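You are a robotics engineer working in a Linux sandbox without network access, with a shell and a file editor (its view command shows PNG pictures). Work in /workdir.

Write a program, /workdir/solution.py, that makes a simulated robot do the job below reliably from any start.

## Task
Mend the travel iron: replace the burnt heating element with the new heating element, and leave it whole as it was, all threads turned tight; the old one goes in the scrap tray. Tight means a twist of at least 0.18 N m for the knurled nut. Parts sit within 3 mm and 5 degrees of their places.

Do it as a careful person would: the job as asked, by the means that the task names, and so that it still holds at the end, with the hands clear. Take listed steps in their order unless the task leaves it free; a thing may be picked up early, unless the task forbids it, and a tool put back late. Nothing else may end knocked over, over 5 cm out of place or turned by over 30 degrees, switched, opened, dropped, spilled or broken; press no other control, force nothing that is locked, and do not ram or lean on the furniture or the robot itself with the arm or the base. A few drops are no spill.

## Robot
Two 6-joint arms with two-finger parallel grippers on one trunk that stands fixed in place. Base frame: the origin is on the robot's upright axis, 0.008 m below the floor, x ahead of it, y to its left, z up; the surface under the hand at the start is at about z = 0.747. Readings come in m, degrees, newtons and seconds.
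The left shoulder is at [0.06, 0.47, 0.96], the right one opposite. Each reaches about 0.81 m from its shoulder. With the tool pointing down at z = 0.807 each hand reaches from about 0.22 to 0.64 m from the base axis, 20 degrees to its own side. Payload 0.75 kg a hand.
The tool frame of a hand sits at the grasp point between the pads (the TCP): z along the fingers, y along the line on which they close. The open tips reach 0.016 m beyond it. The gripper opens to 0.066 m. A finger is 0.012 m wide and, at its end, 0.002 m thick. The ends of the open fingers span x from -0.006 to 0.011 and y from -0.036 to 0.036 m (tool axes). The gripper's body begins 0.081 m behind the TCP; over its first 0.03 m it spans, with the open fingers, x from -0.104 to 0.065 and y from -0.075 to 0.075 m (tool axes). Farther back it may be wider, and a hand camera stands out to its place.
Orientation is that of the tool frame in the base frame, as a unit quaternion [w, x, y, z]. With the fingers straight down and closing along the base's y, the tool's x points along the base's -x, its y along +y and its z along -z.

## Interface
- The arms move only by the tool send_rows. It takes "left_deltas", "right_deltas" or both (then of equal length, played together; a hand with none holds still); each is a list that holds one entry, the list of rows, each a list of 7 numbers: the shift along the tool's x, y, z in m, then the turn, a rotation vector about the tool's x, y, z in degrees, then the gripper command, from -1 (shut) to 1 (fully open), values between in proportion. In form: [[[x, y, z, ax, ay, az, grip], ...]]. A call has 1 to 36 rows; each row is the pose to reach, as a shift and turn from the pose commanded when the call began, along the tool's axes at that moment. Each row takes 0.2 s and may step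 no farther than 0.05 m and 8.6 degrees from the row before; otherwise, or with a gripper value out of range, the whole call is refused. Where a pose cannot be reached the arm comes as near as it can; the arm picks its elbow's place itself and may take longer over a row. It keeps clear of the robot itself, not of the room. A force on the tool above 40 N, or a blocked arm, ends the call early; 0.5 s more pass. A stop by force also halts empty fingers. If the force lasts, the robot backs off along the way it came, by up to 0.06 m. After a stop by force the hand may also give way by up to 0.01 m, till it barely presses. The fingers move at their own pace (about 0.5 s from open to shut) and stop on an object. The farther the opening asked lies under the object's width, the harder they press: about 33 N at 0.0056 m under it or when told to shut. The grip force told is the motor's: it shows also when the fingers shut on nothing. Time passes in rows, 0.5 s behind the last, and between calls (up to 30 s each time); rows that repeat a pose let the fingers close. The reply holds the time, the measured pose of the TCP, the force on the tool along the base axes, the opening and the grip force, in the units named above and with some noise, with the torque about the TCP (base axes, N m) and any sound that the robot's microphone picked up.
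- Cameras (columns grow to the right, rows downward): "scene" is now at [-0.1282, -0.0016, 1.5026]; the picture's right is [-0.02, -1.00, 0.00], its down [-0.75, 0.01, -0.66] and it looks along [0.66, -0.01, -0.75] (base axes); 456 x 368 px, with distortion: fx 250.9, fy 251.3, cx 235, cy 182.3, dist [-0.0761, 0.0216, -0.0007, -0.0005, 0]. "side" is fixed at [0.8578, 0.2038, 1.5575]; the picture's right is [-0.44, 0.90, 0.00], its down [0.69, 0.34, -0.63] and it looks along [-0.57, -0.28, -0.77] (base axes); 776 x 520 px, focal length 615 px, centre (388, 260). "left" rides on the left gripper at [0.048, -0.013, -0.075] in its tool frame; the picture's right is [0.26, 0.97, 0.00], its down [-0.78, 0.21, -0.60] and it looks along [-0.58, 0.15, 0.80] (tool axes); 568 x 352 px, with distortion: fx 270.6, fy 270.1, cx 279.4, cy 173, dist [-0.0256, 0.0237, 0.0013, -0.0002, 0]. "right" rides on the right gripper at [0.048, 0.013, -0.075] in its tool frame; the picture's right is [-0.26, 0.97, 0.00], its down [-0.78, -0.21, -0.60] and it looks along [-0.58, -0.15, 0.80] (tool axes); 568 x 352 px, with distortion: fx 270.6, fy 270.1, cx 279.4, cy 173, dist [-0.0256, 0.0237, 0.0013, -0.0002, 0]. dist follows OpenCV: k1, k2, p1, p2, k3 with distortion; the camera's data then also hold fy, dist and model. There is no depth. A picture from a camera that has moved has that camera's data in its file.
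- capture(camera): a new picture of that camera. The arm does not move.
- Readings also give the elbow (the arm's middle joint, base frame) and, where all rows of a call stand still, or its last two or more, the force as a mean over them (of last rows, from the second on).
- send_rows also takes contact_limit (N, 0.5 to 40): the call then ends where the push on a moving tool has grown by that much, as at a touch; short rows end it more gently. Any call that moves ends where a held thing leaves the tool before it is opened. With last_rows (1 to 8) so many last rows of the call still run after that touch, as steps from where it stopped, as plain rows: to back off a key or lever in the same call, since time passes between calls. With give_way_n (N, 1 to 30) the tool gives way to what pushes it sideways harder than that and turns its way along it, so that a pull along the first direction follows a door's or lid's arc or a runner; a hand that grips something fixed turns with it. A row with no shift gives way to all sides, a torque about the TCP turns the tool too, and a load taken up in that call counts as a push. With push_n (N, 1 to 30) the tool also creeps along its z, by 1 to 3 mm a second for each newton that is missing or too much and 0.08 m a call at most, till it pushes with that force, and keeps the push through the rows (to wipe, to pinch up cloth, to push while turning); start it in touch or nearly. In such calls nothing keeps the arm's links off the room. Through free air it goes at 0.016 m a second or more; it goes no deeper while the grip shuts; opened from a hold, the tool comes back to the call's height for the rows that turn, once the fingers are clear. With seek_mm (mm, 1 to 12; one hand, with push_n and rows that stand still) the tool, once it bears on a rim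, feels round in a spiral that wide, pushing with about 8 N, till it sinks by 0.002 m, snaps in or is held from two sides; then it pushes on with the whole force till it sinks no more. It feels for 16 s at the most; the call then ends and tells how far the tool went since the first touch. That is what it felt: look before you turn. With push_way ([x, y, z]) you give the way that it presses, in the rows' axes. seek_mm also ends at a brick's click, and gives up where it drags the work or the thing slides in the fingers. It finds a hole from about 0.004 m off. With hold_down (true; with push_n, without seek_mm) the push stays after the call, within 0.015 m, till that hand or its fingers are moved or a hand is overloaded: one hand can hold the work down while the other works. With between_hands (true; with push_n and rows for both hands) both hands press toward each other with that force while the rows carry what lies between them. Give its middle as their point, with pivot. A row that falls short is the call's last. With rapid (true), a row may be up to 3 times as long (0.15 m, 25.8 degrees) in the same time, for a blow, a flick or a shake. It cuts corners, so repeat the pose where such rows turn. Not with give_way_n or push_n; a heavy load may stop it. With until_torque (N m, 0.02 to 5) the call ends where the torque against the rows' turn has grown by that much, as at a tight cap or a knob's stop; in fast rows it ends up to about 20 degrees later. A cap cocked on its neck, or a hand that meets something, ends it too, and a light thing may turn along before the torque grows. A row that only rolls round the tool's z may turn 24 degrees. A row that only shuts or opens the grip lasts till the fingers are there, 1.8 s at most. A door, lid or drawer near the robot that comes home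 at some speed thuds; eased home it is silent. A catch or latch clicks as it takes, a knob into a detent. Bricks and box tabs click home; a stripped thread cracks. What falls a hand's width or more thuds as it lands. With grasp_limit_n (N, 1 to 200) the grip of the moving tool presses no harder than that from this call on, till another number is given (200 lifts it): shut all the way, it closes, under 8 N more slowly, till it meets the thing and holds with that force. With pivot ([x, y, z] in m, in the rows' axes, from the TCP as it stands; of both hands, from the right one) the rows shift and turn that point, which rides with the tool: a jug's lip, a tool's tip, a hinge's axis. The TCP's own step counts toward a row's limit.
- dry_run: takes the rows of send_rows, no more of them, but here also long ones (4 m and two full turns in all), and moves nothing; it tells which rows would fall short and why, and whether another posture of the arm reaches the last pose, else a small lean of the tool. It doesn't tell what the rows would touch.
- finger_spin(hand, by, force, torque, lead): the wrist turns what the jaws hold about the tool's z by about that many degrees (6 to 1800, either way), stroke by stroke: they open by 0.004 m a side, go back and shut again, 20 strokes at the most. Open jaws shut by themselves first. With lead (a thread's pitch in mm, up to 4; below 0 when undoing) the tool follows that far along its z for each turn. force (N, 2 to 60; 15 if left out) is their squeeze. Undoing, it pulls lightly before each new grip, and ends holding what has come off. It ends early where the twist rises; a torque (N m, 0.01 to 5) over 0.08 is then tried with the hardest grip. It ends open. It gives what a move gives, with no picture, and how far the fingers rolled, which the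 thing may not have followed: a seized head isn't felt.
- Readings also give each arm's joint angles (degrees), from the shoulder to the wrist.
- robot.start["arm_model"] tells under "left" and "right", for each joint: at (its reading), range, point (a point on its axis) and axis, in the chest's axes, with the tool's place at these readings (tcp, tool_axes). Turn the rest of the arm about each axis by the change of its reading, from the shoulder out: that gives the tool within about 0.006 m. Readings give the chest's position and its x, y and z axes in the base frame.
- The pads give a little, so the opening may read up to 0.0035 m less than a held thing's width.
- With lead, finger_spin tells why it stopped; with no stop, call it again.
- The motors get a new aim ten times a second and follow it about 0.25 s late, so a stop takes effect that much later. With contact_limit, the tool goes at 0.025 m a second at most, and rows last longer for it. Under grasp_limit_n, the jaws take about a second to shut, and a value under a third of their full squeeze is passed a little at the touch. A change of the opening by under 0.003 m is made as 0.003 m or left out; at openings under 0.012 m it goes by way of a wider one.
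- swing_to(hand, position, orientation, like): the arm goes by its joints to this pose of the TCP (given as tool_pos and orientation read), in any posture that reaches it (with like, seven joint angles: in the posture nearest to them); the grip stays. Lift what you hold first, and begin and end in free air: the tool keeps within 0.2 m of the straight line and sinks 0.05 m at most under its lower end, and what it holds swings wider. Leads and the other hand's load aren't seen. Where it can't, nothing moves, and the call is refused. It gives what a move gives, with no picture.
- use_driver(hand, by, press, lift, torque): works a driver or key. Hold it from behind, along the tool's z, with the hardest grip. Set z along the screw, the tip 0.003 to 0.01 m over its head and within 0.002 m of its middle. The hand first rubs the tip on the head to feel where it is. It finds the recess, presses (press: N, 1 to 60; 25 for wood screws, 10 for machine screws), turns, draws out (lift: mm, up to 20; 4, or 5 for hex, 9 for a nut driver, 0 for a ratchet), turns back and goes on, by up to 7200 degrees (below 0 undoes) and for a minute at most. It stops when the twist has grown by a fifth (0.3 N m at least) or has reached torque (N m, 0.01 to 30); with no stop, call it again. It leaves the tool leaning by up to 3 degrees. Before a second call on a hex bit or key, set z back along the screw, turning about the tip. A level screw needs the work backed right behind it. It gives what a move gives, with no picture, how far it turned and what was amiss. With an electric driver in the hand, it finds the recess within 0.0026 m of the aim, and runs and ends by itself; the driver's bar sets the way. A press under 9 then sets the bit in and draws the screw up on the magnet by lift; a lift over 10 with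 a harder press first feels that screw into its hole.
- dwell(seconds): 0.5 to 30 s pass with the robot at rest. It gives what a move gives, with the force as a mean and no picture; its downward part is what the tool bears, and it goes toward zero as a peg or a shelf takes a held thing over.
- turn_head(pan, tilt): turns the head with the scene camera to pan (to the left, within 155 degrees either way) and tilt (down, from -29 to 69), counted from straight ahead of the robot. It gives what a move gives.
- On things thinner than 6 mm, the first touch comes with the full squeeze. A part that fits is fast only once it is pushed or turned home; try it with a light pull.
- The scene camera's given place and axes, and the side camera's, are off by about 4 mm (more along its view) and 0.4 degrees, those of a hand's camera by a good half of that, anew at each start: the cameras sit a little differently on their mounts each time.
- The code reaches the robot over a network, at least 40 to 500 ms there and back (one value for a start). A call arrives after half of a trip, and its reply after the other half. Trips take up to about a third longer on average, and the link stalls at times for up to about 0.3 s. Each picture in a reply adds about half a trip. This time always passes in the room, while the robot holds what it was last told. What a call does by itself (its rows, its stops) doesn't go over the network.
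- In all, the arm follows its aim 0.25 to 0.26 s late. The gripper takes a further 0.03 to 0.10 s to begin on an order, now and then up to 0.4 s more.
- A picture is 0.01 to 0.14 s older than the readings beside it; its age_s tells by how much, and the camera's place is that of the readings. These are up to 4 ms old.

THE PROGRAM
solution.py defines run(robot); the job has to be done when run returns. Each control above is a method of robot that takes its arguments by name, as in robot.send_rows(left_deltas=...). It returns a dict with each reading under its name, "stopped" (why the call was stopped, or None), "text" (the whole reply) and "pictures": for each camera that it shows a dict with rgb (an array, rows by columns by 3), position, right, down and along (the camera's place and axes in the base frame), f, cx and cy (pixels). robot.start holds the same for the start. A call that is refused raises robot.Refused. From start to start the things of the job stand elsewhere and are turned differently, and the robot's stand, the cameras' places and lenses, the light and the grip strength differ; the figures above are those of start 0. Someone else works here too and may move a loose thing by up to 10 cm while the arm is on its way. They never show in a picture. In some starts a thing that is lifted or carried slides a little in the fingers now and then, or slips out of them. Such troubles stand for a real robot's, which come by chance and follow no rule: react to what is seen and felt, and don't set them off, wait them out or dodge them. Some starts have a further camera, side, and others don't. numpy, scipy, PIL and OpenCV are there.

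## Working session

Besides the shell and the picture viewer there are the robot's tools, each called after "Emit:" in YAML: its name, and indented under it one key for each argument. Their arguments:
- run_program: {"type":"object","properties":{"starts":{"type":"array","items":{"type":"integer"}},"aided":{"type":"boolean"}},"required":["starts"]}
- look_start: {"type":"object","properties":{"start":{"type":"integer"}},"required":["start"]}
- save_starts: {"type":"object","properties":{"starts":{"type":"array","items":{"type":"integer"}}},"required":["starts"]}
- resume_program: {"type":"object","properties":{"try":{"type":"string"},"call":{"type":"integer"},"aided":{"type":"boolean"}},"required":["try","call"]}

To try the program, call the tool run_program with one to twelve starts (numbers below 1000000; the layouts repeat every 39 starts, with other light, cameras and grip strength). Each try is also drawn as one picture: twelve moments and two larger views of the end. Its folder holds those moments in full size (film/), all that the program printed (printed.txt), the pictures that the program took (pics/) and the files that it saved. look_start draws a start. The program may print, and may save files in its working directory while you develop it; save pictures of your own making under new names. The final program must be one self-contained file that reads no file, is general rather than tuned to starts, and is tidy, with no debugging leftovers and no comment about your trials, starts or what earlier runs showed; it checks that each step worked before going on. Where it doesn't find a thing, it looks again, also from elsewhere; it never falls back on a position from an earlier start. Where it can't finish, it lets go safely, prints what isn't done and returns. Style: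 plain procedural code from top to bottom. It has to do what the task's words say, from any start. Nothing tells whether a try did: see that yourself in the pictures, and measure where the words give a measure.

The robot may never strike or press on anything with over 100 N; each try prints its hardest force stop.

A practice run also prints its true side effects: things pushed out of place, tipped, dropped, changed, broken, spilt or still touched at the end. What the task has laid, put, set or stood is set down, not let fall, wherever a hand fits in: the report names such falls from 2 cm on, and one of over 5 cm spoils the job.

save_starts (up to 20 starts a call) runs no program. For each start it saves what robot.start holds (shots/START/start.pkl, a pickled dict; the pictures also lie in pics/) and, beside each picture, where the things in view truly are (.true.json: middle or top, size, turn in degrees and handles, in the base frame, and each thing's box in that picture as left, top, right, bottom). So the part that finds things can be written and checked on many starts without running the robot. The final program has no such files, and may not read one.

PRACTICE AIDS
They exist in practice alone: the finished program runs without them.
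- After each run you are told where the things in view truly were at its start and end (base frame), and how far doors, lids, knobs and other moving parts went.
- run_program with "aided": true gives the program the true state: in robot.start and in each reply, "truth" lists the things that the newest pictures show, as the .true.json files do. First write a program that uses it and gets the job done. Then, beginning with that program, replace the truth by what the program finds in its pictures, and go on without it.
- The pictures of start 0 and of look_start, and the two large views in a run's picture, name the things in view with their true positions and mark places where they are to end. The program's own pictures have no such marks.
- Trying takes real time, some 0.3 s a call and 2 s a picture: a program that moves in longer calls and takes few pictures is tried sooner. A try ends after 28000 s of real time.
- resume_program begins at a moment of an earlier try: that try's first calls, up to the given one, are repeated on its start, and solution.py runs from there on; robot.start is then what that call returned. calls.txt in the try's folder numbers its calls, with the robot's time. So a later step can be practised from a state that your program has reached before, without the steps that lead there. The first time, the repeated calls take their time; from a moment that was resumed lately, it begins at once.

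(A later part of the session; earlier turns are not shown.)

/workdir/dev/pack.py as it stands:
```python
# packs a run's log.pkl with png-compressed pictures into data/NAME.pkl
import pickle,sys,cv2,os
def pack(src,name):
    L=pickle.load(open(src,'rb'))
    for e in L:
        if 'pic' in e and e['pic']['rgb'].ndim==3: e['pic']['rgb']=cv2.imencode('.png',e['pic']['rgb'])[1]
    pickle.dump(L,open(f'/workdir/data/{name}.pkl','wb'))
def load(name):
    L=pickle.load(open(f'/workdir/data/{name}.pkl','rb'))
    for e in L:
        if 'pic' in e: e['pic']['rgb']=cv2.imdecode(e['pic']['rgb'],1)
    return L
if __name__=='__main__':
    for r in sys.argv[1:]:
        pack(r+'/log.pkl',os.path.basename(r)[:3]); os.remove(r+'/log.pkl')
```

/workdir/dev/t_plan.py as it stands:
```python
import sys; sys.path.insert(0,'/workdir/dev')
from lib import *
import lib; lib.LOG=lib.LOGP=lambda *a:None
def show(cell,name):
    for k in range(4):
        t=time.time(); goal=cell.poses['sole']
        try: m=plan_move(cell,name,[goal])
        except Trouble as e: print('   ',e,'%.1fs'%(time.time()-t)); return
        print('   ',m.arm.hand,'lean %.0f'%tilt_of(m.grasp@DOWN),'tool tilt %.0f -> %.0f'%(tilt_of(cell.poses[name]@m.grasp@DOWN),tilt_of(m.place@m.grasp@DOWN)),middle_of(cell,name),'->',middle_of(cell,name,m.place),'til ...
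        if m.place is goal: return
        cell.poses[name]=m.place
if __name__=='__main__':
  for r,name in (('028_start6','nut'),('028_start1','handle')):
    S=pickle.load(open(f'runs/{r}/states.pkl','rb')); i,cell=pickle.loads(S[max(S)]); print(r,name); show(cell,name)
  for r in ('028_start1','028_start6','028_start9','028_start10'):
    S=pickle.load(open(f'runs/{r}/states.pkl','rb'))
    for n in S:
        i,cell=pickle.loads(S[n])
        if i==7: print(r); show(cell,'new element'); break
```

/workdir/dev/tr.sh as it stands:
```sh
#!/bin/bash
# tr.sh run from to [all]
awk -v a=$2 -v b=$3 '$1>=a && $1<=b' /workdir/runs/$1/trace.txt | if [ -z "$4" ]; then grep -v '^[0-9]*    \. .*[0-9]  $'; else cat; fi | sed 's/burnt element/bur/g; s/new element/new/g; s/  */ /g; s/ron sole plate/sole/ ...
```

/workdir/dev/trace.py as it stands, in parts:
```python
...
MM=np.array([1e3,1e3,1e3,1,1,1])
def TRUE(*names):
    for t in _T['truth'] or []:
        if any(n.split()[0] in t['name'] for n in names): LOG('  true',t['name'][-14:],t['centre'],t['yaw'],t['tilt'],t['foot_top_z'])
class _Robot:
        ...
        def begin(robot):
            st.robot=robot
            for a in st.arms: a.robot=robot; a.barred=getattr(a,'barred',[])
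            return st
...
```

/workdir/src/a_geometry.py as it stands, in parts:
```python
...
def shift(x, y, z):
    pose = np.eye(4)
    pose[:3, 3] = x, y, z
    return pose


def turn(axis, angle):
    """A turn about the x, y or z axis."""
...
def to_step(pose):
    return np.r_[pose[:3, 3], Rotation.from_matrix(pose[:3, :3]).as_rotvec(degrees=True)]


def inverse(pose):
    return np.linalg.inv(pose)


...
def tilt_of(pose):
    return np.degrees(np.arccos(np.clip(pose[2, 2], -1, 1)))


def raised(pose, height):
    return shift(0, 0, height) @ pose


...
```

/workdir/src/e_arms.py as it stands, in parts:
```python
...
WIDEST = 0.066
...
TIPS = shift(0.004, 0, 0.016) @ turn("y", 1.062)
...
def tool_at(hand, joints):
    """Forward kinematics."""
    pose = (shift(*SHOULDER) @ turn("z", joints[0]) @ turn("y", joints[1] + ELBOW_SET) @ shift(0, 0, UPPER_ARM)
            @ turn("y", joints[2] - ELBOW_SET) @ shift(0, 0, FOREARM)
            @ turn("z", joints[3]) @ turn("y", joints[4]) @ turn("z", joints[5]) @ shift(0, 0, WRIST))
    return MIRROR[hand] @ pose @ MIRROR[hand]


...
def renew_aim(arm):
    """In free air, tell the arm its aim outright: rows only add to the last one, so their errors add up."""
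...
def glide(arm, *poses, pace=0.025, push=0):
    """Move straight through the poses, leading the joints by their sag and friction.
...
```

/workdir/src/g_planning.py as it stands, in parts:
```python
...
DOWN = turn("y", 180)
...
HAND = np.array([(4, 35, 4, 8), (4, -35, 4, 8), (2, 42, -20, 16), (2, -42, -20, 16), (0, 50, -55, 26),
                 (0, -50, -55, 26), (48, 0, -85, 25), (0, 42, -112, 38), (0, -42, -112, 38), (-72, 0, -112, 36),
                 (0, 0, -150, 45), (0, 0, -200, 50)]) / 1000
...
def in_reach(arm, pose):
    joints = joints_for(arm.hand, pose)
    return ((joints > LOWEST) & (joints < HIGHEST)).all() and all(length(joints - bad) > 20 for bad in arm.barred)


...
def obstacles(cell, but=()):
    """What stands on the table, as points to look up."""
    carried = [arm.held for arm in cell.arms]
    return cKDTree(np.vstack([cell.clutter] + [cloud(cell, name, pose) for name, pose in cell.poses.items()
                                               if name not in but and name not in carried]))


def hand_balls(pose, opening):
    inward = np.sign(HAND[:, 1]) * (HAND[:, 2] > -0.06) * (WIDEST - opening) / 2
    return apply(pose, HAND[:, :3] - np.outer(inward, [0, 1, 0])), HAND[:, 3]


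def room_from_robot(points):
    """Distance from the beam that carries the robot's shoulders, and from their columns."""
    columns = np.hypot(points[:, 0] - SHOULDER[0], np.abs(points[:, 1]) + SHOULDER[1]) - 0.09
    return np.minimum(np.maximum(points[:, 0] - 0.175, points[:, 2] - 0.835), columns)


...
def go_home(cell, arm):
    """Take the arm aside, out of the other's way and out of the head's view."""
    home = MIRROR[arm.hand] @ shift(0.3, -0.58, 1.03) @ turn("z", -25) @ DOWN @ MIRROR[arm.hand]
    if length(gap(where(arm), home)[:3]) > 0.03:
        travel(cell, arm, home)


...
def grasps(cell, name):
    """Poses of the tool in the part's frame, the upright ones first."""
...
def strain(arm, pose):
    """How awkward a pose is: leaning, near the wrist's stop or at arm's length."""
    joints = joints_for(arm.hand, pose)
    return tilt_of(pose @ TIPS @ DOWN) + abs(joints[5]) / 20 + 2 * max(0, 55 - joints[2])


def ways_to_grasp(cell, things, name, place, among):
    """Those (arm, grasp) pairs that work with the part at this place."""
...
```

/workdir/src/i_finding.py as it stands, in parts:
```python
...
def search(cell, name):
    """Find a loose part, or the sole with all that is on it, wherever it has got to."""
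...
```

View /tmp/z.png

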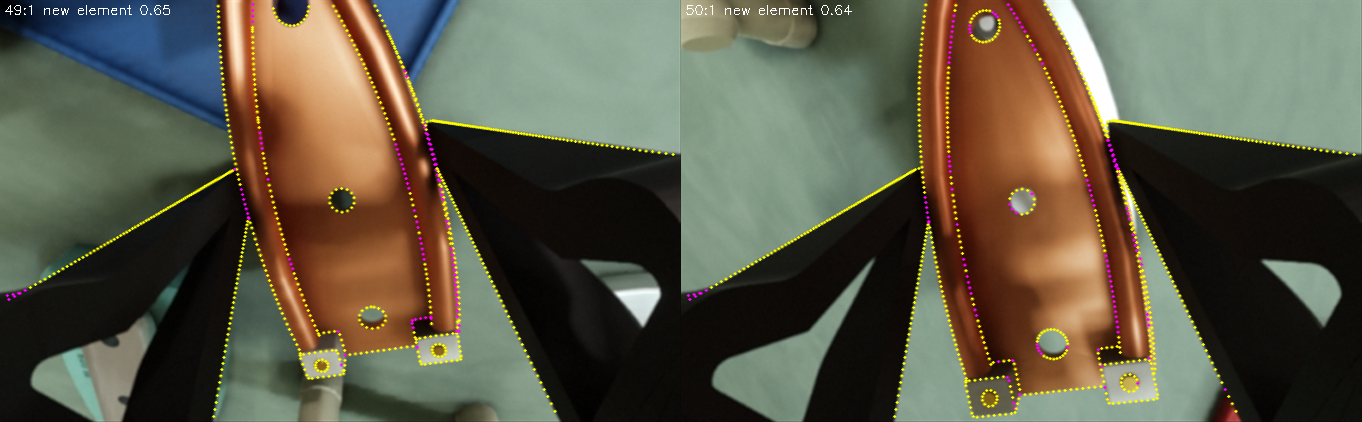

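Emit:
run_program:
  starts: [34,38,780,781,782,783,784,785,786,787]
  aided: true

```text
start 34: the program ran to its end; ended at 1202 s after 593 calls; force stops 0; side effects: none; picture: runs/037_start34/film.png
truly, at the start (base frame, m): travel iron sole plate middle [0.335, -0.008, 0.76], turned -149.0 degrees; new heating element middle [0.31, -0.314, 0.754], turned -74.0 degrees; travel iron hood middle [0.335, -0.008, 0.761], turned -149.0 degrees; knurled nut middle [0.349, 0.0, 0.78], turned -68.0 degrees; travel iron handle middle [0.345, -0.002, 0.803], turned -149.0 degrees; scrap top [0.298, 0.208, 0.74], turned -88.0 degrees; scrap tray middle [0.298, 0.208, 0.74], turned -88.0 degrees; spares tray middle [0.288, -0.36, 0.741], turned -91.0 degrees
truly, at the end (base frame, m): travel iron sole plate middle [0.335, -0.011, 0.76], turned -147.0 degrees; new heating element middle [0.339, -0.009, 0.751], turned -148.0 degrees; travel iron hood middle [0.335, -0.011, 0.761], turned -148.0 degrees; knurled nut middle [0.349, -0.002, 0.779], turned 66.0 degrees; travel iron handle middle [0.345, -0.004, 0.803], turned -147.0 degrees; burnt heating element middle [0.296, 0.207, 0.746], turned 91.0 degrees; scrap top [0.298, 0.208, 0.74], turned -88.0 degrees; spares tray middle [0.289, -0.359, 0.741], turned -91.0 degrees; small orange t-shirt middle [0.549, 0.494, 0.769], its own corners (two of the hem, then the upper outer ends) [[0.466, 0.487, 0.74], [0.535, 0.499, 0.739], [0.585, 0.386, 0.739], [0.499, 0.573, 0.739]], the middle of its top edge [0.623, 0.461, 0.743], 20% lying open; ironing tub middle [0.632, 0.475, 0.771], turned -95.0 degrees
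The nut is tight: 0.39 N m at the wrist.
The iron is mended.

start 38: the program ran to its end; ended at 864 s after 424 calls; force stops 0; side effects: none; picture: runs/037_start38/film.png
truly, at the start (base frame, m): travel iron sole plate middle [0.324, 0.049, 0.767], turned -129.0 degrees; new heating element middle [0.26, -0.185, 0.756], turned -101.0 degrees; travel iron hood middle [0.324, 0.049, 0.768], turned -129.0 degrees; knurled nut middle [0.335, 0.063, 0.789], turned 85.0 degrees; travel iron handle middle [0.332, 0.059, 0.816], turned -129.0 degrees; scrap top [0.472, 0.273, 0.743], turned -91.0 degrees; spares tray middle [0.317, -0.243, 0.745], turned -101.0 degrees; scrap tray middle [0.472, 0.273, 0.744], turned -91.0 degrees; small orange t-shirt middle [0.678, 0.575, 0.772], its own corners (two of the hem, then the upper outer ends) [[0.594, 0.579, 0.744], [0.664, 0.582, 0.743], [0.7, 0.464, 0.742], [0.638, 0.66, 0.742]], the middle of its top edge [0.747, 0.533, 0.746], 20% lying open
truly, at the end (base frame, m): travel iron sole plate middle [0.322, 0.052, 0.767], turned -129.0 degrees; new heating element middle [0.258, -0.185, 0.756], turned -102.0 degrees; travel iron hood middle [0.334, 0.434, 0.755], turned -161.0 degrees; knurled nut middle [0.273, 0.316, 0.744], turned 170.0 degrees; travel iron handle middle [0.351, 0.27, 0.771], turned 79.0 degrees; burnt heating element middle [0.468, 0.274, 0.75], turned -91.0 degrees; scrap top [0.472, 0.273, 0.743], turned -91.0 degrees; spares tray middle [0.317, -0.243, 0.745], turned -101.0 degrees; small orange t-shirt middle [0.678, 0.575, 0.772], its own corners (two of the hem, then the upper outer ends) [[0.594, 0.579, 0.744], [0.664, 0.582, 0.743], [0.7, 0.464, 0.742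], [0.638, 0.66, 0.742]], the middle of its top edge [0.747, 0.533, 0.746], 20% lying open
While fitting the new element: the fingers met something on their way to the new element
While fitting the new element: the fingers met something on their way to the new element
While fitting the new element: the fingers met something on their way to the new element
While fitting the new element: the fingers met something on their way to the new element
While fitting the new element: the fingers met something on their way to the new element
While fitting the new element: the fingers met something on their way to the new element
While fitting the new element: the fingers met something on their way to the new element
Not done: fitting the new element; fitting the hood; starting the nut on its thread; turning the nut tight; pressing the handle home

start 780: the program ran to its end; ended at 1236 s after 592 calls; force stops 0; side effects: none; picture: runs/037_start780/film.png
truly, at the start (base frame, m): travel iron sole plate middle [0.387, -0.016, 0.775], turned -101.0 degrees; new heating element middle [0.364, -0.343, 0.768], turned -93.0 degrees; travel iron hood middle [0.387, -0.016, 0.775], turned -101.0 degrees; knurled nut middle [0.39, 0.0, 0.795], turned -8.0 degrees; travel iron handle middle [0.389, -0.004, 0.819], turned -101.0 degrees; scrap top [0.525, 0.181, 0.754], turned -100.0 degrees; scrap tray middle [0.525, 0.181, 0.754], turned -100.0 degrees; spares tray middle [0.395, -0.367, 0.755], turned -103.0 degrees
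truly, at the end (base frame, m): travel iron sole plate middle [0.382, -0.025, 0.775], turned -103.0 degrees; new heating element middle [0.383, -0.02, 0.765], turned -103.0 degrees; travel iron hood middle [0.382, -0.025, 0.775], turned -103.0 degrees; knurled nut middle [0.386, -0.009, 0.794], turned 5.0 degrees; travel iron handle middle [0.385, -0.013, 0.819], turned -103.0 degrees; burnt heating element middle [0.523, 0.179, 0.76], turned -100.0 degrees; scrap top [0.525, 0.181, 0.754], turned -100.0 degrees; spares tray middle [0.395, -0.367, 0.755], turned -103.0 degrees
While measuring the arms against the iron: the measures of the iron disagree
The nut is tight: 0.31 N m at the wrist.
The iron is mended.

start 781: the program ran to its end; ended at 1610 s after 716 calls; force stops 0; side effects: none; picture: runs/037_start781/film.png
truly, at the start (base frame, m): travel iron sole plate middle [0.457, 0.053, 0.761], turned -68.0 degrees; new heating element middle [0.402, -0.23, 0.752], turned -47.0 degrees; travel iron hood middle [0.457, 0.053, 0.762], turned -68.0 degrees; knurled nut middle [0.451, 0.069, 0.783], turned -68.0 degrees; travel iron handle middle [0.452, 0.065, 0.811], turned -68.0 degrees; scrap top [0.443, 0.299, 0.737], turned -127.0 degrees; scrap tray middle [0.443, 0.299, 0.737], turned -127.0 degrees; spares tray middle [0.319, -0.277, 0.738], turned -103.0 degrees
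truly, at the end (base frame, m): travel iron sole plate middle [0.449, 0.059, 0.761], turned -68.0 degrees; new heating element middle [0.448, 0.063, 0.751], turned -68.0 degrees; travel iron hood middle [0.449, 0.058, 0.762], turned -68.0 degrees; knurled nut middle [0.442, 0.076, 0.783], turned -102.0 degrees; travel iron handle middle [0.444, 0.071, 0.811], turned -68.0 degrees; burnt heating element middle [0.44, 0.299, 0.744], turned 53.0 degrees; scrap top [0.443, 0.299, 0.737], turned -127.0 degrees; spares tray middle [0.319, -0.277, 0.738], turned -103.0 degrees; scrap tray middle [0.443, 0.299, 0.737], turned -127.0 degrees
The nut is tight: 0.37 N m at the wrist.
The iron is mended.

start 782: the program ran to its end; ended at 1372 s after 680 calls; force stops 0; side effects: none; picture: runs/037_start782/film.png
truly, at the start (base frame, m): travel iron sole plate middle [0.467, 0.034, 0.77], turned -61.0 degrees; new heating element middle [0.419, -0.206, 0.762], turned 27.0 degrees; travel iron hood middle [0.467, 0.034, 0.77], turned -61.0 degrees; knurled nut middle [0.458, 0.048, 0.79], turned 24.0 degrees; travel iron handle middle [0.461, 0.045, 0.815], turned -61.0 degrees; scrap top [0.463, 0.337, 0.748], turned -73.0 degrees; spares tray middle [0.347, -0.208, 0.749], turned -62.0 degrees; scrap tray middle [0.463, 0.337, 0.748], turned -73.0 degrees
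truly, at the end (base frame, m): travel iron sole plate middle [0.466, 0.04, 0.77], turned -60.0 degrees; new heating element middle [0.463, 0.044, 0.76], turned -60.0 degrees; travel iron hood middle [0.465, 0.04, 0.77], turned -60.0 degrees; knurled nut middle [0.457, 0.055, 0.789], turned -163.0 degrees; travel iron handle middle [0.46, 0.051, 0.815], turned -60.0 degrees; burnt heating element middle [0.461, 0.335, 0.754], turned -73.0 degrees; scrap top [0.462, 0.337, 0.748], turned -73.0 degrees; small orange t-shirt middle [0.577, 0.653, 0.777], its own corners (two of the hem, then the upper outer ends) [[0.494, 0.638, 0.748], [0.563, 0.656, 0.747], [0.621, 0.548, 0.747], [0.52, 0.727, 0.747]], the middle of its top edge [0.653, 0.626, 0.751], 20% lying open; scrap tray middle [0.462, 0.337, 0.748], turned -73.0 degrees; ironing tub middle [0.661, 0.64, 0.779], turned -90.0 degrees
While fitting the new element: stopped in row 10 (right hand): the held thing left the tool; the commanded pose is now the measured one
The nut is tight: 0.40 N m at the wrist.
The iron is mended.

start 783: the program ran to its end; ended at 465 s after 205 calls; force stops 9, the hardest at 40 N; side effects: ti nut is still touched; picture: runs/037_start783/film.png
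truly, at the start (base frame, m): travel iron sole plate middle [0.526, 0.108, 0.775], turned -40.0 degrees; new heating element middle [0.473, -0.187, 0.765], turned 107.0 degrees; travel iron hood middle [0.526, 0.108, 0.776], turned -40.0 degrees; knurled nut middle [0.513, 0.119, 0.796], turned -111.0 degrees; travel iron handle middle [0.517, 0.116, 0.819], turned -40.0 degrees; scrap top [0.325, 0.255, 0.755], turned -78.0 degrees; spares tray middle [0.43, -0.191, 0.756], turned -82.0 degrees; scrap tray middle [0.325, 0.255, 0.755], turned -78.0 degrees
truly, at the end (base frame, m): travel iron sole plate middle [0.461, 0.167, 0.786], turned -72.0 degrees; new heating element middle [0.473, -0.187, 0.765], turned 107.0 degrees; travel iron hood middle [0.462, 0.167, 0.787], turned -72.0 degrees; knurled nut middle [0.464, 0.184, 0.81], turned -42.0 degrees; travel iron handle middle [0.443, 0.31, 0.779], turned 98.0 degrees; scrap top [0.325, 0.255, 0.755], turned -78.0 degrees; scrap tray middle [0.325, 0.255, 0.755], turned -78.0 degrees; spares tray middle [0.43, -0.191, 0.756], turned -82.0 degrees
While undoing the nut: stopped in row 4 (left hand): the force on the tool passed its limit at 40 N (the readings are from after the stop); the commanded pose is now the measured one
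While undoing the nut: stopped in row 10 (left hand): the force on the tool passed its limit at 40 N (the readings are from after the stop); the commanded pose is now the measured one
While undoing the nut: stopped in row 10 (left hand): the force on the tool passed its limit at 40 N (the readings are from after the stop); the commanded pose is now the measured one
While undoing the nut: stopped in row 10 (left hand): the force on the tool passed its limit at 40 N (the readings are from after the stop); the commanded pose is now the measured one
While undoing the nut: stopped in row 9 (left hand): the force on the tool passed its limit at 40 N (the readings are from after the stop); the commanded pose is now the measured one
While undoing the nut: stopped in row 10 (left hand): the force on the tool passed its limit at 40 N (the readings are from after the stop); the commanded pose is now the measured one
While undoing the nut: stopped in row 9 (left hand): the force on the tool passed its limit at 40 N (the readings are from after the stop); the commanded pose is now the measured one
Not done: undoing the nut; lifting the hood off; putting the burnt element in the scrap tray; fitting the new element; fitting the hood; starting the nut on its thread; turning the nut tight; pressing the handle home

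start 784: the program ran to its end; ended at 1622 s after 661 calls; force stops 0; side effects: none; picture: runs/037_start784/film.png
truly, at the start (base frame, m): travel iron sole plate middle [0.501, -0.196, 0.774], turned -16.0 degrees; new heating element middle [0.41, -0.344, 0.764], turned 5.0 degrees; travel iron hood middle [0.501, -0.196, 0.775], turned -16.0 degrees; knurled nut middle [0.485, -0.192, 0.795], turned 109.0 degrees; travel iron handle middle [0.489, -0.193, 0.82], turned -16.0 degrees; scrap top [0.495, 0.039, 0.752], turned -68.0 degrees; scrap tray middle [0.495, 0.039, 0.753], turned -68.0 degrees; spares tray middle [0.335, -0.435, 0.753], turned -93.0 degrees
truly, at the end (base frame, m): travel iron sole plate middle [0.496, -0.204, 0.774], turned -17.0 degrees; new heating element middle [0.491, -0.203, 0.765], turned -17.0 degrees; travel iron hood middle [0.496, -0.205, 0.775], turned -17.0 degrees; knurled nut middle [0.48, -0.199, 0.794], turned 14.0 degrees; travel iron handle middle [0.484, -0.201, 0.82], turned -17.0 degrees; burnt heating element middle [0.495, 0.039, 0.759], turned 112.0 degrees; scrap top [0.495, 0.039, 0.752], turned -68.0 degrees; spares tray middle [0.335, -0.435, 0.753], turned -93.0 degrees
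While measuring the arms against the iron: the measures of the iron disagree
The nut is tight: 0.48 N m at the wrist.
The iron is mended.

start 785: the program ran to its end; ended at 1711 s after 699 calls; force stops 0; side effects: none; picture: runs/037_start785/film.png
truly, at the start (base frame, m): travel iron sole plate middle [0.346, 0.022, 0.767], turned -139.0 degrees; new heating element middle [0.396, -0.266, 0.757], turned -51.0 degrees; travel iron hood middle [0.346, 0.022, 0.768], turned -139.0 degrees; knurled nut middle [0.359, 0.033, 0.788], turned -13.0 degrees; travel iron handle middle [0.355, 0.03, 0.812], turned -139.0 degrees; scrap top [0.502, 0.298, 0.746], turned -137.0 degrees; spares tray middle [0.336, -0.29, 0.746], turned -77.0 degrees; scrap tray middle [0.502, 0.298, 0.746], turned -137.0 degrees
truly, at the end (base frame, m): travel iron sole plate middle [0.342, 0.03, 0.767], turned -140.0 degrees; new heating element middle [0.347, 0.032, 0.758], turned -140.0 degrees; travel iron hood middle [0.342, 0.029, 0.768], turned -140.0 degrees; knurled nut middle [0.355, 0.04, 0.787], turned 136.0 degrees; travel iron handle middle [0.352, 0.037, 0.812], turned -140.0 degrees; burnt heating element middle [0.501, 0.301, 0.752], turned 42.0 degrees; scrap top [0.502, 0.298, 0.746], turned -137.0 degrees; spares tray middle [0.336, -0.29, 0.746], turned -77.0 degrees; scrap tray middle [0.502, 0.298, 0.746], turned -137.0 degrees
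While finding the new element: the new element is not where it was
The nut is tight: 0.36 N m at the wrist.
The iron is mended.

start 786: the program ran to its end; ended at 1474 s after 592 calls; force stops 0; side effects: none; picture: runs/037_start786/film.png
truly, at the start (base frame, m): travel iron sole plate middle [0.372, 0.15, 0.764], turned -92.0 degrees; new heating element middle [0.361, -0.243, 0.754], turned 1.0 degrees; travel iron hood middle [0.372, 0.15, 0.764], turned -92.0 degrees; knurled nut middle [0.373, 0.169, 0.785], turned -92.0 degrees; travel iron handle middle [0.372, 0.164, 0.814], turned -92.0 degrees; scrap top [0.345, 0.421, 0.739], turned -60.0 degrees; scrap tray middle [0.345, 0.421, 0.739], turned -60.0 degrees; spares tray middle [0.405, -0.179, 0.74], turned -78.0 degrees; small orange t-shirt middle [0.494, 0.711, 0.768], its own corners (two of the hem, then the upper outer ends) [[0.412, 0.69, 0.739], [0.479, 0.713, 0.738], [0.547, 0.611, 0.738], [0.431, 0.78, 0.738]], the middle of its top edge [0.572, 0.691, 0.742], 20% lying open
truly, at the end (base frame, m): travel iron sole plate middle [0.369, 0.152, 0.764], turned -94.0 degrees; new heating element middle [0.37, 0.157, 0.753], turned -94.0 degrees; travel iron hood middle [0.37, 0.152, 0.764], turned -94.0 degrees; knurled nut middle [0.371, 0.171, 0.785], turned 41.0 degrees; travel iron handle middle [0.37, 0.166, 0.814], turned -94.0 degrees; burnt heating element middle [0.345, 0.419, 0.746], turned -59.0 degrees; scrap top [0.345, 0.421, 0.739], turned -60.0 degrees; scrap tray middle [0.345, 0.421, 0.739], turned -60.0 degrees; small orange t-shirt middle [0.494, 0.711, 0.768], its own corners (two of the hem, then the upper outer ends) [[0.412,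 0.69, 0.739], [0.479, 0.713, 0.738], [0.547, 0.611, 0.738], [0.431, 0.78, 0.738]], the middle of its top edge [0.572, 0.691, 0.742], 20% lying open; ironing tub middle [0.579, 0.706, 0.772], turned -85.0 degrees
While fitting the new element: the new element is not where it was
The nut is tight: 0.39 N m at the wrist.
The iron is mended.

start 787: the program ran to its end; ended at 1066 s after 506 calls; force stops 0; side effects: none; picture: runs/037_start787/film.png
truly, at the start (base frame, m): travel iron sole plate middle [0.33, 0.107, 0.761], turned -113.0 degrees; new heating element middle [0.329, -0.096, 0.755], turned 56.0 degrees; travel iron hood middle [0.33, 0.107, 0.761], turned -113.0 degrees; knurled nut middle [0.337, 0.122, 0.78], turned 157.0 degrees; travel iron handle middle [0.335, 0.118, 0.804], turned -113.0 degrees; scrap top [0.305, 0.431, 0.74], turned -106.0 degrees; scrap tray middle [0.305, 0.431, 0.74], turned -106.0 degrees; spares tray middle [0.355, -0.118, 0.741], turned -85.0 degrees
truly, at the end (base frame, m): travel iron sole plate middle [0.325, 0.117, 0.761], turned -115.0 degrees; new heating element middle [0.547, -0.198, 0.74], turned 126.0 degrees; travel iron hood middle [0.493, 0.24, 0.75], turned -120.0 degrees; knurled nut middle [0.438, 0.373, 0.74], turned -75.0 degrees; travel iron handle middle [0.364, 0.284, 0.764], turned 20.0 degrees; burnt heating element middle [0.304, 0.43, 0.746], turned 74.0 degrees; scrap top [0.305, 0.431, 0.74], turned -106.0 degrees; scrap tray middle [0.305, 0.431, 0.74], turned -106.0 degrees; small orange t-shirt middle [0.428, 0.761, 0.769], its own corners (two of the hem, then the upper outer ends) [[0.348, 0.733, 0.74], [0.412, 0.762, 0.74], [0.488, 0.665, 0.739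], [0.359, 0.825, 0.739]], the middle of its top edge [0.507, 0.746, 0.743], 19% lying open; ironing tub middle [0.512, 0.762, 0.775], turned -81.0 degrees; small orange t-shirt middle [0.599, 0.774, 0.769], its own corners (two of the hem, then the upper outer ends) [[0.572, 0.761, 0.74], [0.599, 0.756, 0.739], [0.676, 0.7, 0.739], [0.571, 0.871, 0.74]], the middle of its top edge [0.637, 0.809, 0.74], 20% lying open
While fitting the new element: the fingers missed the new element
While fitting the new element: the fingers missed the new element
While fitting the new element: the fingers missed the new element
While fitting the new element: the fingers missed the new element
While fitting the new element: the fingers missed the new element
While fitting the new element: the fingers missed the new element
While fitting the new element: the fingers missed the new element
Not done: fitting the new element; fitting the hood; starting the nut on its thread; turning the nut tight; pressing the handle home
```

```bash
cd /workdir && a=$(grep "STEP 4" runs/037_start783/trace.txt | head -1 | cut -d' ' -f1); dev/tr.sh 037_start783 $a 300 all | grep "on pins\|pull\|true knurled" | cut -c1-100; b=$(grep "TROUBLE" runs/037_start783/trace.txt | head -1 | cut -d' ' -f1);  dev/tr.sh 037_start783 $((b-14)) $((b+1)) all | cut -c1-130
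```

```text
145 on pins nut 2.118832805164228
150 true knurled nut [0.514, 0.12, 0.796] 180.0 0 [0.79, 0.803]
156 on pins nut 2.6718286279000525
161 true knurled nut [0.514, 0.12, 0.797] 120.0 0 [0.791, 0.803]
167 on pins nut 3.3805120443655134
172 true knurled nut [0.514, 0.12, 0.798] 46.0 0 [0.792, 0.804]
178 on pins nut 4.92498612711989
185 true knurled nut [0.515, 0.12, 0.799] -14.0 0 [0.793, 0.805]
186 pull 4.92498612711989 4.111176459432597
175 . l t412 [513.5 125.5 825.2] q5 152.5 F [3.2, -2.0, -4.4] Mz -0.02 op42.6 0.0 
176 . swing l t413 [513.3 125.2 826.4] q5 152.5 F [5.4, -4.0, -5.5] Mz 0.0 op42.6 0.2 
177 . l t417 [513.7 124.1 830.8] q5 -147.3 F [11.1, -9.2, -2.3] Mz 0.01 op42.6 0.2 
178 fit 25 sole+bur+hood+nut 0.54 [ 1.8 0.4 0.3 -0. -0. -0.2] tilt0.1 ERR [ 4.6 -5.5 3.1] -1 t0
178 fit 25 nut 0.64 [-0.4 -0.2 1.5 0. 0. -0. ] tilt0.1 ERR [ 4. -5.3 3.9] -87 t0
178 on pins nut 4.92498612711989
179 . l t419 [513.3 124.2 807.9] q5 -147.8 F [-4.6, 1.9, 3.0] Mz -0.01 op42.6 0.0 
180 . l t421 [515.5 125.2 810.3] q5 -147.1 F [1.8, -1.6, 3.3] Mz -0.02 op42.6 0.1 
181 . l t423 [513.4 123.9 807.3] q5 -147.6 F [-8.1, 5.1, 2.9] Mz -0.05 op42.6 0.0 
181 home_in miss [ 0.9 0.4 1.8 0.1 -0.5 0. ] trim [ 0.1 -0.4 0.2 -0.2 0. 0.1] q [ 36.6 58.4 43.2 2.2 81.4 -147.6]
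182 . l t424 [513.5 124.1 807. ] q5 -147.6 F [-9.6, 6.3, 2.0] Mz -0.01 op23.1 33.2 
183 . l t425 [513.6 124.2 806.8] q5 -147.8 F [8.3, -5.6, 11.3] Mz -0.07 op23.1 32.6 
184 . l t428 [513.6 123.4 806.9] q5 -133.3 F [-4.3, 3.5, 6.0] Mz -0.06 op23.1 33.3 
185 . l t435 [515.7 126.2 807.1] q5 151.9 F [5.6, -3.4, 12.2] Mz -0.05 op23.1 32.9 
185 true avel iron hood [0.528, 0.109, 0.776] -40.0 0 [0.76, 0.792]
185 true knurled nut [0.515, 0.12, 0.799] -14.0 0 [0.793, 0.805]
186 . l t437 [514. 127.8 811.3] q5 152.4 F [8.2, -6.5, -10.0] Mz -0.04 op23.1 33.0 
186 pull 4.92498612711989 4.111176459432597
186 lift left nut
187 . l t438 [512. 129.6 817.5] q5 152.4 F [8.3, -5.9, -14.6] Mz 0.01 op23.1 33.2 
188 fit 26 nut 0.61 [-0.2 0.6 -0. -0.1 -0. 0. ] tilt1.8 ERR [ 2.5 -5.6 3.3] -88 t2
188 fit 26 nut 0.63 [-0.4 1. -1.1 6.4 2.6 -0. ] tilt8.3 ERR [ 2.2 -5.2 2.2] -88 t2
188 park left
188 set_down left 
189 . l t440 [510.1 130.7 818.1] q5 152.2 F [-11.2, 7.4, -5.3] Mz -0.04 op23.1 32.9 STOP stopped in row 4 (left hand): the force o
189 TROUBLE stopped in row 4 (left hand): the force on the tool passed its limit at 40 N (the readings are from after the stop); t
189 recover 
189 park left
189 set_down left 
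190 . swing l t441 [510. 130.7 817.9] q5 152.2 F [-2.0, 0.4, -4.3] Mz 0.03 op23.1 33.2 
```

```bash
cd /workdir && for s in 787 38; do b=$(grep "TROUBLE" runs/037_start$s/trace.txt | head -1 | cut -d' ' -f1); grep calib\  runs/037_start$s/trace.txt | tail -1;  dev/tr.sh 037_start$s $((b-14)) $b all | awk '/ fit /{l=$0;next} {if(l)print l; l=""; print}' | cut -c1-130; done; grep -B1 TROUBLE runs/037_start787/trace.txt | grep op | cut -c1-120;  grep "take_hold\|lift" runs/037_start787/trace.txt
```

```text
76  calib size 0.9410 table 0.7335 [-0.6  0.  -0.   1.2  1.  -3.8] [ 0.7  0.   0.2 -1.3 -0.6  4. ]
331 . r t716 [326.8 72.3 829.1] q5 -8.1 F [-4.9, -10.8, 2.1] Mz 0.05 op65.8 0.0 
332 . r t719 [317.3 88.8 801.1] q5 -3.2 F [0.4, 1.4, 3.1] Mz -0.01 op65.8 0.1 
333 . swing r t719 [317. 88.6 800.3] q5 -3.2 F [0.5, -0.3, 3.4] Mz 0.02 op65.8 0.1 
334 fit 47 sole 0.69 [-1.1 2.1 -0.4 -0. 0. 0.8] tilt0.1 ERR [-3. -0.2 -0.8] 1 t0
334 take_hold right new 
335 . r t726 [427.2 -68.8 832.9] q5 72.9 F [-7.4, -9.8, 0.3] Mz 0.01 op65.8 0.0 
336 . r t730 [ 479.6 -143.6 788. ] q5 110.9 F [2.1, 2.1, 2.3] Mz -0.12 op65.8 0.0 
337 . swing r t731 [ 479.6 -143.9 787.5] q5 110.9 F [-3.2, -2.4, 3.4] Mz -0.05 op65.8 0.1 
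338 fit 48 new 0.66 [-0.6 1.6 0.3 -0.2 -0.1 -0. ] tilt0.2 ERR [-0.6 2.1 0.1] -0 t0
339 . r t733 [ 493.3 -166.2 775.2] q5 109.8 F [7.4, 7.6, -0.8] Mz -0.17 op65.8 0.0 
340 . r t735 [ 493.7 -166.3 763.7] q5 110.4 F [-2.3, -0.4, 1.8] Mz -0.12 op65.8 0.1 
340 home_in miss [-0.4 -0. 1. -0.2 -0.1 0. ] trim [0. 0. 0. 0. 0. 0.] q [ 43.5 55.1 62.1 -24.4 71.7 110.5]
341 . r t736 [ 493.4 -166.4 760.9] q5 110.5 F [-7.3, -7.2, 3.3] Mz -0.11 op65.8 0.1 
342 . r t737 [ 493.3 -166.7 757. ] q5 110.7 F [-7.8, -8.1, 3.9] Mz -0.14 op65.8 0.0 
343 . r t738 [ 493.7 -166.6 753. ] q5 110.8 F [-8.6, -8.0, 3.5] Mz -0.1 op65.8 0.1 
344 . r t740 [ 493.7 -166.5 751.6] q5 110.8 F [-11.5, -10.3, 8.8] Mz 0.01 op66.1 0.0 
345 . r t741 [ 493. -161.1 753.6] q5 111.2 F [-10.0, -8.5, 6.5] Mz 0.19 op45.9 32.5 
345 TROUBLE the fingers missed the new
345 recover 
72  calib size 1.0572 table 0.7388 [-1.  -0.1 -0.4  1.2  2.6  3. ] [ 0.5  0.2 -0.6 -0.3  0.6  4.4]
309 . swing l t666 [ 306.7 584. 1027.6] q5 -3.3 F [-3.8, -2.4, -3.8] Mz 0.01 op66.1 0.0 
310 . r t672 [ 255.1 -208.5 807.7] q5 -31.8 F [0.7, 2.3, 3.9] Mz -0.01 op66.1 0.1 
311 . r t673 [ 255.1 -208.4 807. ] q5 -31.8 F [0.7, 1.6, 3.9] Mz -0.01 op66.1 0.1 
312 . swing r t674 [ 255.1 -208.6 806.3] q5 -31.8 F [0.7, 1.7, 4.4] Mz 0.02 op66.1 0.1 
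313 fit 43 new 0.73 [ 0. 0. -0.1 0. 0. 0. ] tilt23.4 ERR [-1.7 2.8 0.9] 1 t24
314 . r t676 [ 260. -179.2 781. ] q5 -28.7 F [-3.2, -5.3, 3.2] Mz -0.04 op66.1 0.0 
315 . r t678 [ 260. -178.2 769.7] q5 -29.9 F [-1.0, 0.7, 3.1] Mz 0.07 op66.1 0.0 
316 . r t680 [ 261.5 -180. 770.3] q5 -28.9 F [0.0, 0.5, 3.8] Mz -0.06 op66.1 0.1 
317 . r t682 [ 260.1 -179.1 769. ] q5 -29.7 F [1.4, 1.7, 3.7] Mz 0.05 op66.1 0.1 
318 . r t684 [ 259.5 -181.2 769.5] q5 -29.2 F [1.3, 1.6, 2.8] Mz -0.06 op66.1 0.0 
319 . r t686 [ 259.7 -180.8 769.4] q5 -29.4 F [-0.1, -0.4, 2.0] Mz -0.04 op66.1 0.0 
319 home_in miss [ 0.4 0.7 0.2 -0.2 0.3 -0.1] trim [-0.4 -1.6 -0.2 -0.1 0. -0.1] q [ 55. 22.9 121.5 1. 34. -29.3]
320 . r t687 [ 258.9 -182.2 766.6] q5 -29.4 F [-0.9, -2.1, 3.4] Mz 0.01 op66.1 0.1 
321 . r t688 [ 258.2 -183. 762.8] q5 -29.4 F [-2.5, -2.2, 3.7] Mz -0.01 op66.1 0.1 
322 . r t689 [ 258.2 -183.6 760.9] q5 -29.1 F [-3.9, -4.9, 13.3] Mz -0.04 op65.8 0.2 
323 . r t690 [ 258.5 -183.4 760.8] q5 -29.0 F [-5.7, -7.2, 22.1] Mz -0.13 op65.5 0.0 
323 TROUBLE the fingers met something on their way to the new
323 recover 
323 search new
345    . send_ r t741 [ 493.  -161.1  753.6] q5 111.2 F [-10.0, -8.5, 6.5] Mz 0.19 op45.9 32.5  
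372    . send_ r t795 [ 495.5 -160.4  755.5] q5 110.0 F [-10.0, -5.5, 13.1] Mz -0.08 op43.1 32.6  
397    . send_ r t845 [ 504.1 -167.2  754.2] q5 109.1 F [-11.8, -8.1, 13.2] Mz -0.01 op43.1 32.5  
425    . send_ r t900 [ 511.9 -174.1  754.9] q5 107.3 F [-7.1, -1.5, 13.8] Mz -0.18 op43.4 32.9  
450    . send_ r t950 [ 519.8 -179.5  754. ] q5 105.6 F [-5.4, -2.2, 10.7] Mz -0.15 op43.4 32.2  
475    . send_ r t1000 [ 528.9 -184.1  755. ] q5 103.7 F [-9.3, -4.1, 10.9] Mz -0.1 op43.1 33.1  
500    . send_ r t1049 [ 536.5 -186.8  754.9] q5 101.7 F [-6.5, -0.7, 13.4] Mz -0.22 op43.4 32.7  
98 take_hold  left handle 
116 lift  left handle
226 lift  left nut
240 take_hold  left hood 
254 lift  left hood
275 take_hold  left burnt element 
288 lift  left burnt element
305 take_hold  right new element 
319 lift  right new element
334 take_hold  right new element 
358 take_hold  right new element 
385 take_hold  right new element 
410 take_hold  right new element 
438 take_hold  right new element 
463 take_hold  right new element 
488 take_hold  right new element 
```

```bash
cd /workdir && cat dev/build.py | head -30; cat > dev/x_beam.py <<'E'
import pickle
def LOG(*a): pass
LOGP=TRUE=LOG; MM=1
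def run(robot):
    cell=begin(robot); arm=cell.arms[1]; out=[]
    go_home(cell,cell.arms[0])
    for yaw in (0,45,90,135,180,-90):
        for lean in (-24,-12,0,12):
            for z in (0.745,):
                def P(x): return shift(x,-0.18,z)@turn('y',lean)@turn('z',yaw)@DOWN@inverse(TIPS)
                if not in_reach(arm,raised(P(0.34),0.1)): print('skip',yaw,lean); continue
                glide(arm,raised(P(0.34),0.1)); renew_aim(arm)
                xs=np.arange(0.34,0.18,-0.005); o=inverse(tool_at(arm.hand,arm.aim))
                r=robot.dry_run(right_deltas=[[[*map(float,to_step(o@P(x))),1] for x in xs]])
                room=[(room_from_robot(hand_balls(P(x),WIDEST)[0])-HAND[:,3]) for x in xs]
                k=next((i for i,m in enumerate(room) if m.min()<0.004),-1)
                out.append((yaw,lean,z,xs,r['text'],k,room[k].argmin()))
    pickle.dump(out,open('beam.pkl','wb'))
    print(out[0][4][:600])
E
python3 dev/build.py dev/x_beam.py; python3 dev/grips.py element 03[4-7] | tail -60 | cut -c1-100 | head -5; cat dev/grips.py; grep -h "pull [0-9]" runs/03[4-7]*/trace.txt | awk '{printf "%.1f/%.1f ", $3,$4}'
```

```text
# build.py [extra files] [resume=RUN:CALL[:endstep]]
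import glob,sys,pickle,zlib,base64
s=''.join(open(f).read() for f in sorted(glob.glob('/workdir/src/*.py')))
for a in sys.argv[1:]:
    if a.startswith('resume='):
        r,n,*e=a[7:].split(':'); st=pickle.load(open(f'/workdir/runs/{r}/states.pkl','rb'))[int(n)]
        s+='\n_RESUME=(%s,%r,%s)\n'%(n,base64.b64encode(zlib.compress(st)),e[0] if e else None)
for f in sys.argv[1:]:
    if not f.startswith('resume='): s+='\n'+open(f).read()
open('/workdir/solution.py','w').write(s.rstrip()+'\n')
compile(s,'solution.py','exec'); print(len(s.splitlines()),'lines')
import dis,builtins
code=compile(s,'solution.py','exec'); stored={i.argval for i in dis.get_instructions(code) if i.opname=='STORE_NAME'}; used=set()
def walk(c):
    used.update(i.argval for i in dis.get_instructions(c) if i.opname in('LOAD_GLOBAL','LOAD_NAME'))
    for k in c.co_consts:
        if hasattr(k,'co_code'): walk(k)
walk(code); print('undefined',used-stored-set(dir(builtins))-{'_RESUME'},'unused',stored-used-{'run','__doc__'})
1618 lines
undefined set() unused {'wrap'}
035_29 251 l bur k1.02 tilt0.1 ERR [-1. 7.6 2.6] 1 t0 Fz 8.4 w/k 55.3 55.3 [-0.4 0.5 0.6 -0.4 -0.1 -
035_29 278 r new k1.02 tilt0.4 ERR [3.3 7.1 3.5] 1 t0 Fz 3.3 w/k 55.3 55.3 [-0.1 -0.1 -0. 0.2 0. -0.
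035_29 312 l new k1.02 tilt0.0 ERR [0.1 4. 2.1] 1 t0 Fz 9.6 w/k 55.0 55.0 [ 0.2 -0.6 0.5 -0.6 -0.3 0
035_30 269 r bur k1.07 tilt0.2 ERR [3.4 3.7 1.9] 1 t0 Fz 10.0 w/k 55.5 55.5 [ 0.6 0.6 0.5 0.4 -0. 0.
035_30 294 l bur k1.07 tilt0.1 ERR [1.6 5. 1.9] 1 t0 Fz 10.8 w/k 55.5 55.5 [ 0. -1.6 -0.5 0.5 -0.2 0
import glob,re,sys
for r in sorted(sum((glob.glob('/workdir/runs/'+p+'*') for p in sys.argv[2:]),[])):
    L=open(r+'/trace.txt').read().splitlines(); k=1
    for i,l in enumerate(L):
        m=re.search(r'calib size (\S+) table (\S+)',l)
        if m: k=float(m[1])
        if 'take_hold' in l and sys.argv[1] in l:
            fit=None; out=None
            for j in range(i+1,min(i+45,len(L))):
                if 'TROUBLE' in L[j]: break
                if ' fit ' in L[j]: fit=L[j]
                m=re.search(r'\[ *\S+ +\S+ +(\S+) *\] q5.*F (\[.*\]) Mz.*op(\S+) (\S+)',L[j])
                if m and float(m[4])>20:
                    b=re.search(r'F (\[.*\]) Mz',L[j-1]); n=[re.search(r'op(\S+)',x)[1] for x in L[j+1:j+12] if ' op' in x][:4]
                    a=[x for x in L[j+1:j+8] if ' fit ' in x][-1:]
                    print(r[14:].replace('start',''),l.split()[0],l.split()[2][0],l.split()[3][:3],'k%.2f'%k,re.sub(r' +',' ',fit[fit.find('tilt'):]),'Fz',eval(b[1])[2],'w/k %.1f'%(float(m[3])/k),'%.1f'%(float(n[-1])/k) if n else '',re.sub(r' +',' ',a[0][a[0].find('['):a[0].find(']')+1]) if a else ''); break
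5.2/9.8 4.8/0.1 5.7/6.3 4.7/7.0 4.9/0.7 5.7/6.1 4.8/6.8 4.6/7.3 4.6/7.6 4.9/7.8 5.0/6.4 4.6/1.1 5.3/0.5 6.0/5.9 5.2/6.5 4.6/0.4 5.4/4.3 4.7/0.6 5.5/0.9 6.3/0.8 7.1/6.1 4.7/10.3 5.5/2.4 6.2/9.5 4.7/7.8 4.6/6.3 4.9/9.8 4.7/5.6 4.5/0.6 5.6/9.6 4.7/7.9 5.4/7.7 4.6/9.5 5.0/-0.0 5.6/0.9 6.4/7.1 4.8/6.0 4.9/4.1 5.2/8.1 4.6/7.7 5.1/6.0 5.0/0.4 5.6/5.1 
```

Emit:
run_program:
  starts: [38]
  aided: true

```text
start 38: the program ran to its end; ended at 107 s after 74 calls; force stops 0; side effects: none; picture: runs/038_start38/film.png
truly, at the start (base frame, m): travel iron sole plate middle [0.324, 0.049, 0.767], turned -129.0 degrees; new heating element middle [0.26, -0.185, 0.756], turned -101.0 degrees; travel iron hood middle [0.324, 0.049, 0.768], turned -129.0 degrees; knurled nut middle [0.335, 0.063, 0.789], turned 85.0 degrees; travel iron handle middle [0.332, 0.059, 0.816], turned -129.0 degrees; scrap top [0.472, 0.273, 0.743], turned -91.0 degrees; spares tray middle [0.317, -0.243, 0.745], turned -101.0 degrees; scrap tray middle [0.472, 0.273, 0.744], turned -91.0 degrees; small orange t-shirt middle [0.678, 0.575, 0.772], its own corners (two of the hem, then the upper outer ends) [[0.594, 0.579, 0.744], [0.664, 0.582, 0.743], [0.7, 0.464, 0.742], [0.638, 0.66, 0.742]], the middle of its top edge [0.747, 0.533, 0.746], 20% lying open
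truly, at the end (base frame, m): travel iron sole plate middle [0.324, 0.049, 0.767], turned -129.0 degrees; new heating element middle [0.26, -0.185, 0.756], turned -101.0 degrees; travel iron hood middle [0.324, 0.049, 0.768], turned -129.0 degrees; knurled nut middle [0.335, 0.063, 0.789], turned 85.0 degrees; travel iron handle middle [0.332, 0.059, 0.816], turned -129.0 degrees; scrap top [0.472, 0.273, 0.743], turned -91.0 degrees; spares tray middle [0.317, -0.243, 0.745], turned -101.0 degrees
skip -90 -24
right hand would fall short: row 15, 16, 17, 18, 19, 20, 21, 22, 23, 24, 25, 26, 27, 28, 29, 30, 31, 32, 33 (row 15: the arm would meet the robot's body; short by 0.006 m and 0.0 degrees; no clear posture reaches the last pose from here)
```

```bash
cd /workdir && python3 - <<'E'
import pickle,re
for yaw,lean,z,xs,t,k,b in pickle.load(open('runs/038_start38/beam.pkl','rb')):
    m=re.search(r'\(row (\d+): (.*?); short by (\S+)',t)
    print(yaw,lean,'model %.3f ball %d'%(xs[k],b),'| real',('%.3f %s %s'%(xs[int(m[1])-1],m[2][:22],m[3])) if m else t[:60])
E
```

```text
0 -24 model 0.285 ball 6 | real 0.270 the arm would meet the 0.006
0 -12 model 0.265 ball 6 | real 0.255 the arm would meet the 0.004
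0 0 model 0.245 ball 6 | real 0.230 the arm would meet the 0.004
0 12 model 0.225 ball 6 | real 0.185 the arm would meet the 0.005
45 -24 model 0.295 ball 7 | real 0.275 the arm would meet the 0.007
45 -12 model 0.270 ball 7 | real 0.255 the arm would meet the 0.006
45 0 model 0.245 ball 7 | real 0.235 the arm would meet the 0.005
45 12 model 0.220 ball 4 | real 0.220 the arm would meet the 0.004
90 -24 model 0.305 ball 7 | real 0.290 the arm would meet the 0.003
90 -12 model 0.280 ball 7 | real 0.270 the arm would meet the 0.004
90 0 model 0.255 ball 7 | real 0.245 the arm would meet the 0.007
90 12 model 0.235 ball 4 | real 0.220 the arm would meet the 0.004
135 -24 model 0.315 ball 9 | real 0.315 the arm would meet the 0.005
135 -12 model 0.290 ball 9 | real 0.260 the arm would meet the 0.006
135 0 model 0.265 ball 9 | real 0.240 the arm would meet the 0.005
135 12 model 0.225 ball 4 | real 0.220 the arm would meet the 0.006
180 -24 model 0.330 ball 9 | real 0.335 the arm would meet the 0.004
180 -12 model 0.310 ball 9 | real 0.300 the arm would meet the 0.006
180 0 model 0.285 ball 9 | real 0.200 the arm would meet the 0.009
180 12 model 0.190 ball 4 | real 0.190 the arm would meet the 0.003
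-90 -12 model 0.280 ball 8 | real 0.270 the arm would meet the 0.004
-90 0 model 0.255 ball 8 | real 0.245 the arm would meet the 0.008
-90 12 model 0.235 ball 5 | real 0.220 the arm would meet the 0.004
```

```bash
cd /workdir && python3 dev/build.py dev/trace.py && cat > dev/leans.py <<'E'
import sys; sys.path.insert(0,'/workdir/dev')
from lib import *
import re,collections
R=collections.defaultdict(list)
for r in sorted(sum((glob.glob('/workdir/runs/'+p+'*') for p in sys.argv[2:]),[])):
    if not os.path.exists(r+'/trace.txt'): continue
    L=open(r+'/trace.txt').read().splitlines(); k=1
    for i,l in enumerate(L):
        m=re.search(r'calib size (\S+) table (\S+)',l)
        if m: k=float(m[1]); table=float(m[2])
        if 'take_hold' in l and sys.argv[1] in l:
            for j in range(i+1,min(i+55,len(L))):
                if 'TROUBLE' in L[j]: break
                m=re.search(r'home_in.* q \[(.*)\]',L[j])
                if m: T=tool_at('right',np.array(m[1].split(),float)); lean=np.degrees(np.arcsin(T[2,0]))
                m=re.search(r'op(\S+) (\S+)',L[j])
                if m and 'Mz' in L[j] and float(m[2])>20:
                    drop='left the tool' in ' '.join(L[j+1:j+4])
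                    R[round(lean/12)*12].append('%.0f%s'%(float(m[1])/k,'D' if drop else '')); break
for k in sorted(R): print(k,' '.join(R[k]))
E
python3 dev/leans.py element 033 034 035 037; python3 dev/leans.py hood 033 034 035 037; cat > /tmp/p.py <<'E'
import sys; sys.path.insert(0,'/workdir/dev')
from t_plan import *
S=pickle.load(open('runs/037_start787/states.pkl','rb'))
for n in S:
    i,cell=pickle.loads(S[n])
    if i==7: break
name='new element'; things=obstacles(cell,but=[name])
for P in (cell.poses[name],cell.poses['sole']):
  print([(a.hand,round(tilt_of(g@DOWN)),round(strain(a,P@g))) for a,g in ways_to_grasp(cell,obstacles(cell,but=[name,'sole']),name,P,[(a,g) for a in cell.arms for g in grasps(cell,name)])])
print(tilt_of(cell.poses[name])); show(cell,name)
E
python3 /tmp/p.py
```

```text
1678 lines
undefined set() unused set()
-36 55 55
-24 45 55 49 49 46 46 46 46 46 46
-12 55 56 43 55 50 56 55 56 55 55 55 55 56 55
0 55 55 55 55 55 0 56 55 55 55 55 55 55 55 55 55 55 55 55 55 55 55 55 55 55 55 55 55 55 55 55 55 55 55 55 55 56 56 55D 55 55 55 55 56 56 55 55 55 56 55 55 56 55 55 55 55 55 55 55 55 55 55 55 55 55 55 55 55 55 55 55 55
12 56 55 55 55
24 55 55
-48 32
-36 32
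-24 32
-12 31 31 31 31 31 32 31 32 31 31 31
0 32 32 32 32 32 32 32 32 32 32 31 32 32 32 32 32 32 32 32 32 31 32 32 32 32 32 32 31 32 32 31 32 32 31 31 31 31 31 31 32 32 32 32 32 32 32 32 32
[('left', 23, 57), ('left', 25, 55), ('left', 35, 51), ('left', 37, 50), ('right', 1, 1), ('right', 11, 11), ('right', 13, 13), ('right', 23, 23), ('right', 35, 62)]
[('left', 1, 3), ('left', 1, 6), ('left', 11, 15), ('left', 13, 19), ('left', 13, 16), ('left', 11, 17), ('left', 23, 26), ('left', 25, 31), ('left', 25, 29), ('left', 23, 28), ('left', 35, 38), ('left', 37, 43), ('left', 37, 42), ('right', 25, 24), ('right', 37, 36)]
0.8226985017548188
    right lean 1 tool tilt 2 -> 1 [ 0.327 -0.097  0.755] -> [ 0.495 -0.165  0.74 ] tilt 0 cost 79  0.9s
    right lean 25 tool tilt 25 -> 25 [ 0.495 -0.165  0.74 ] -> [0.325 0.119 0.751] tilt 0 cost 54 GOAL 0.8s
```

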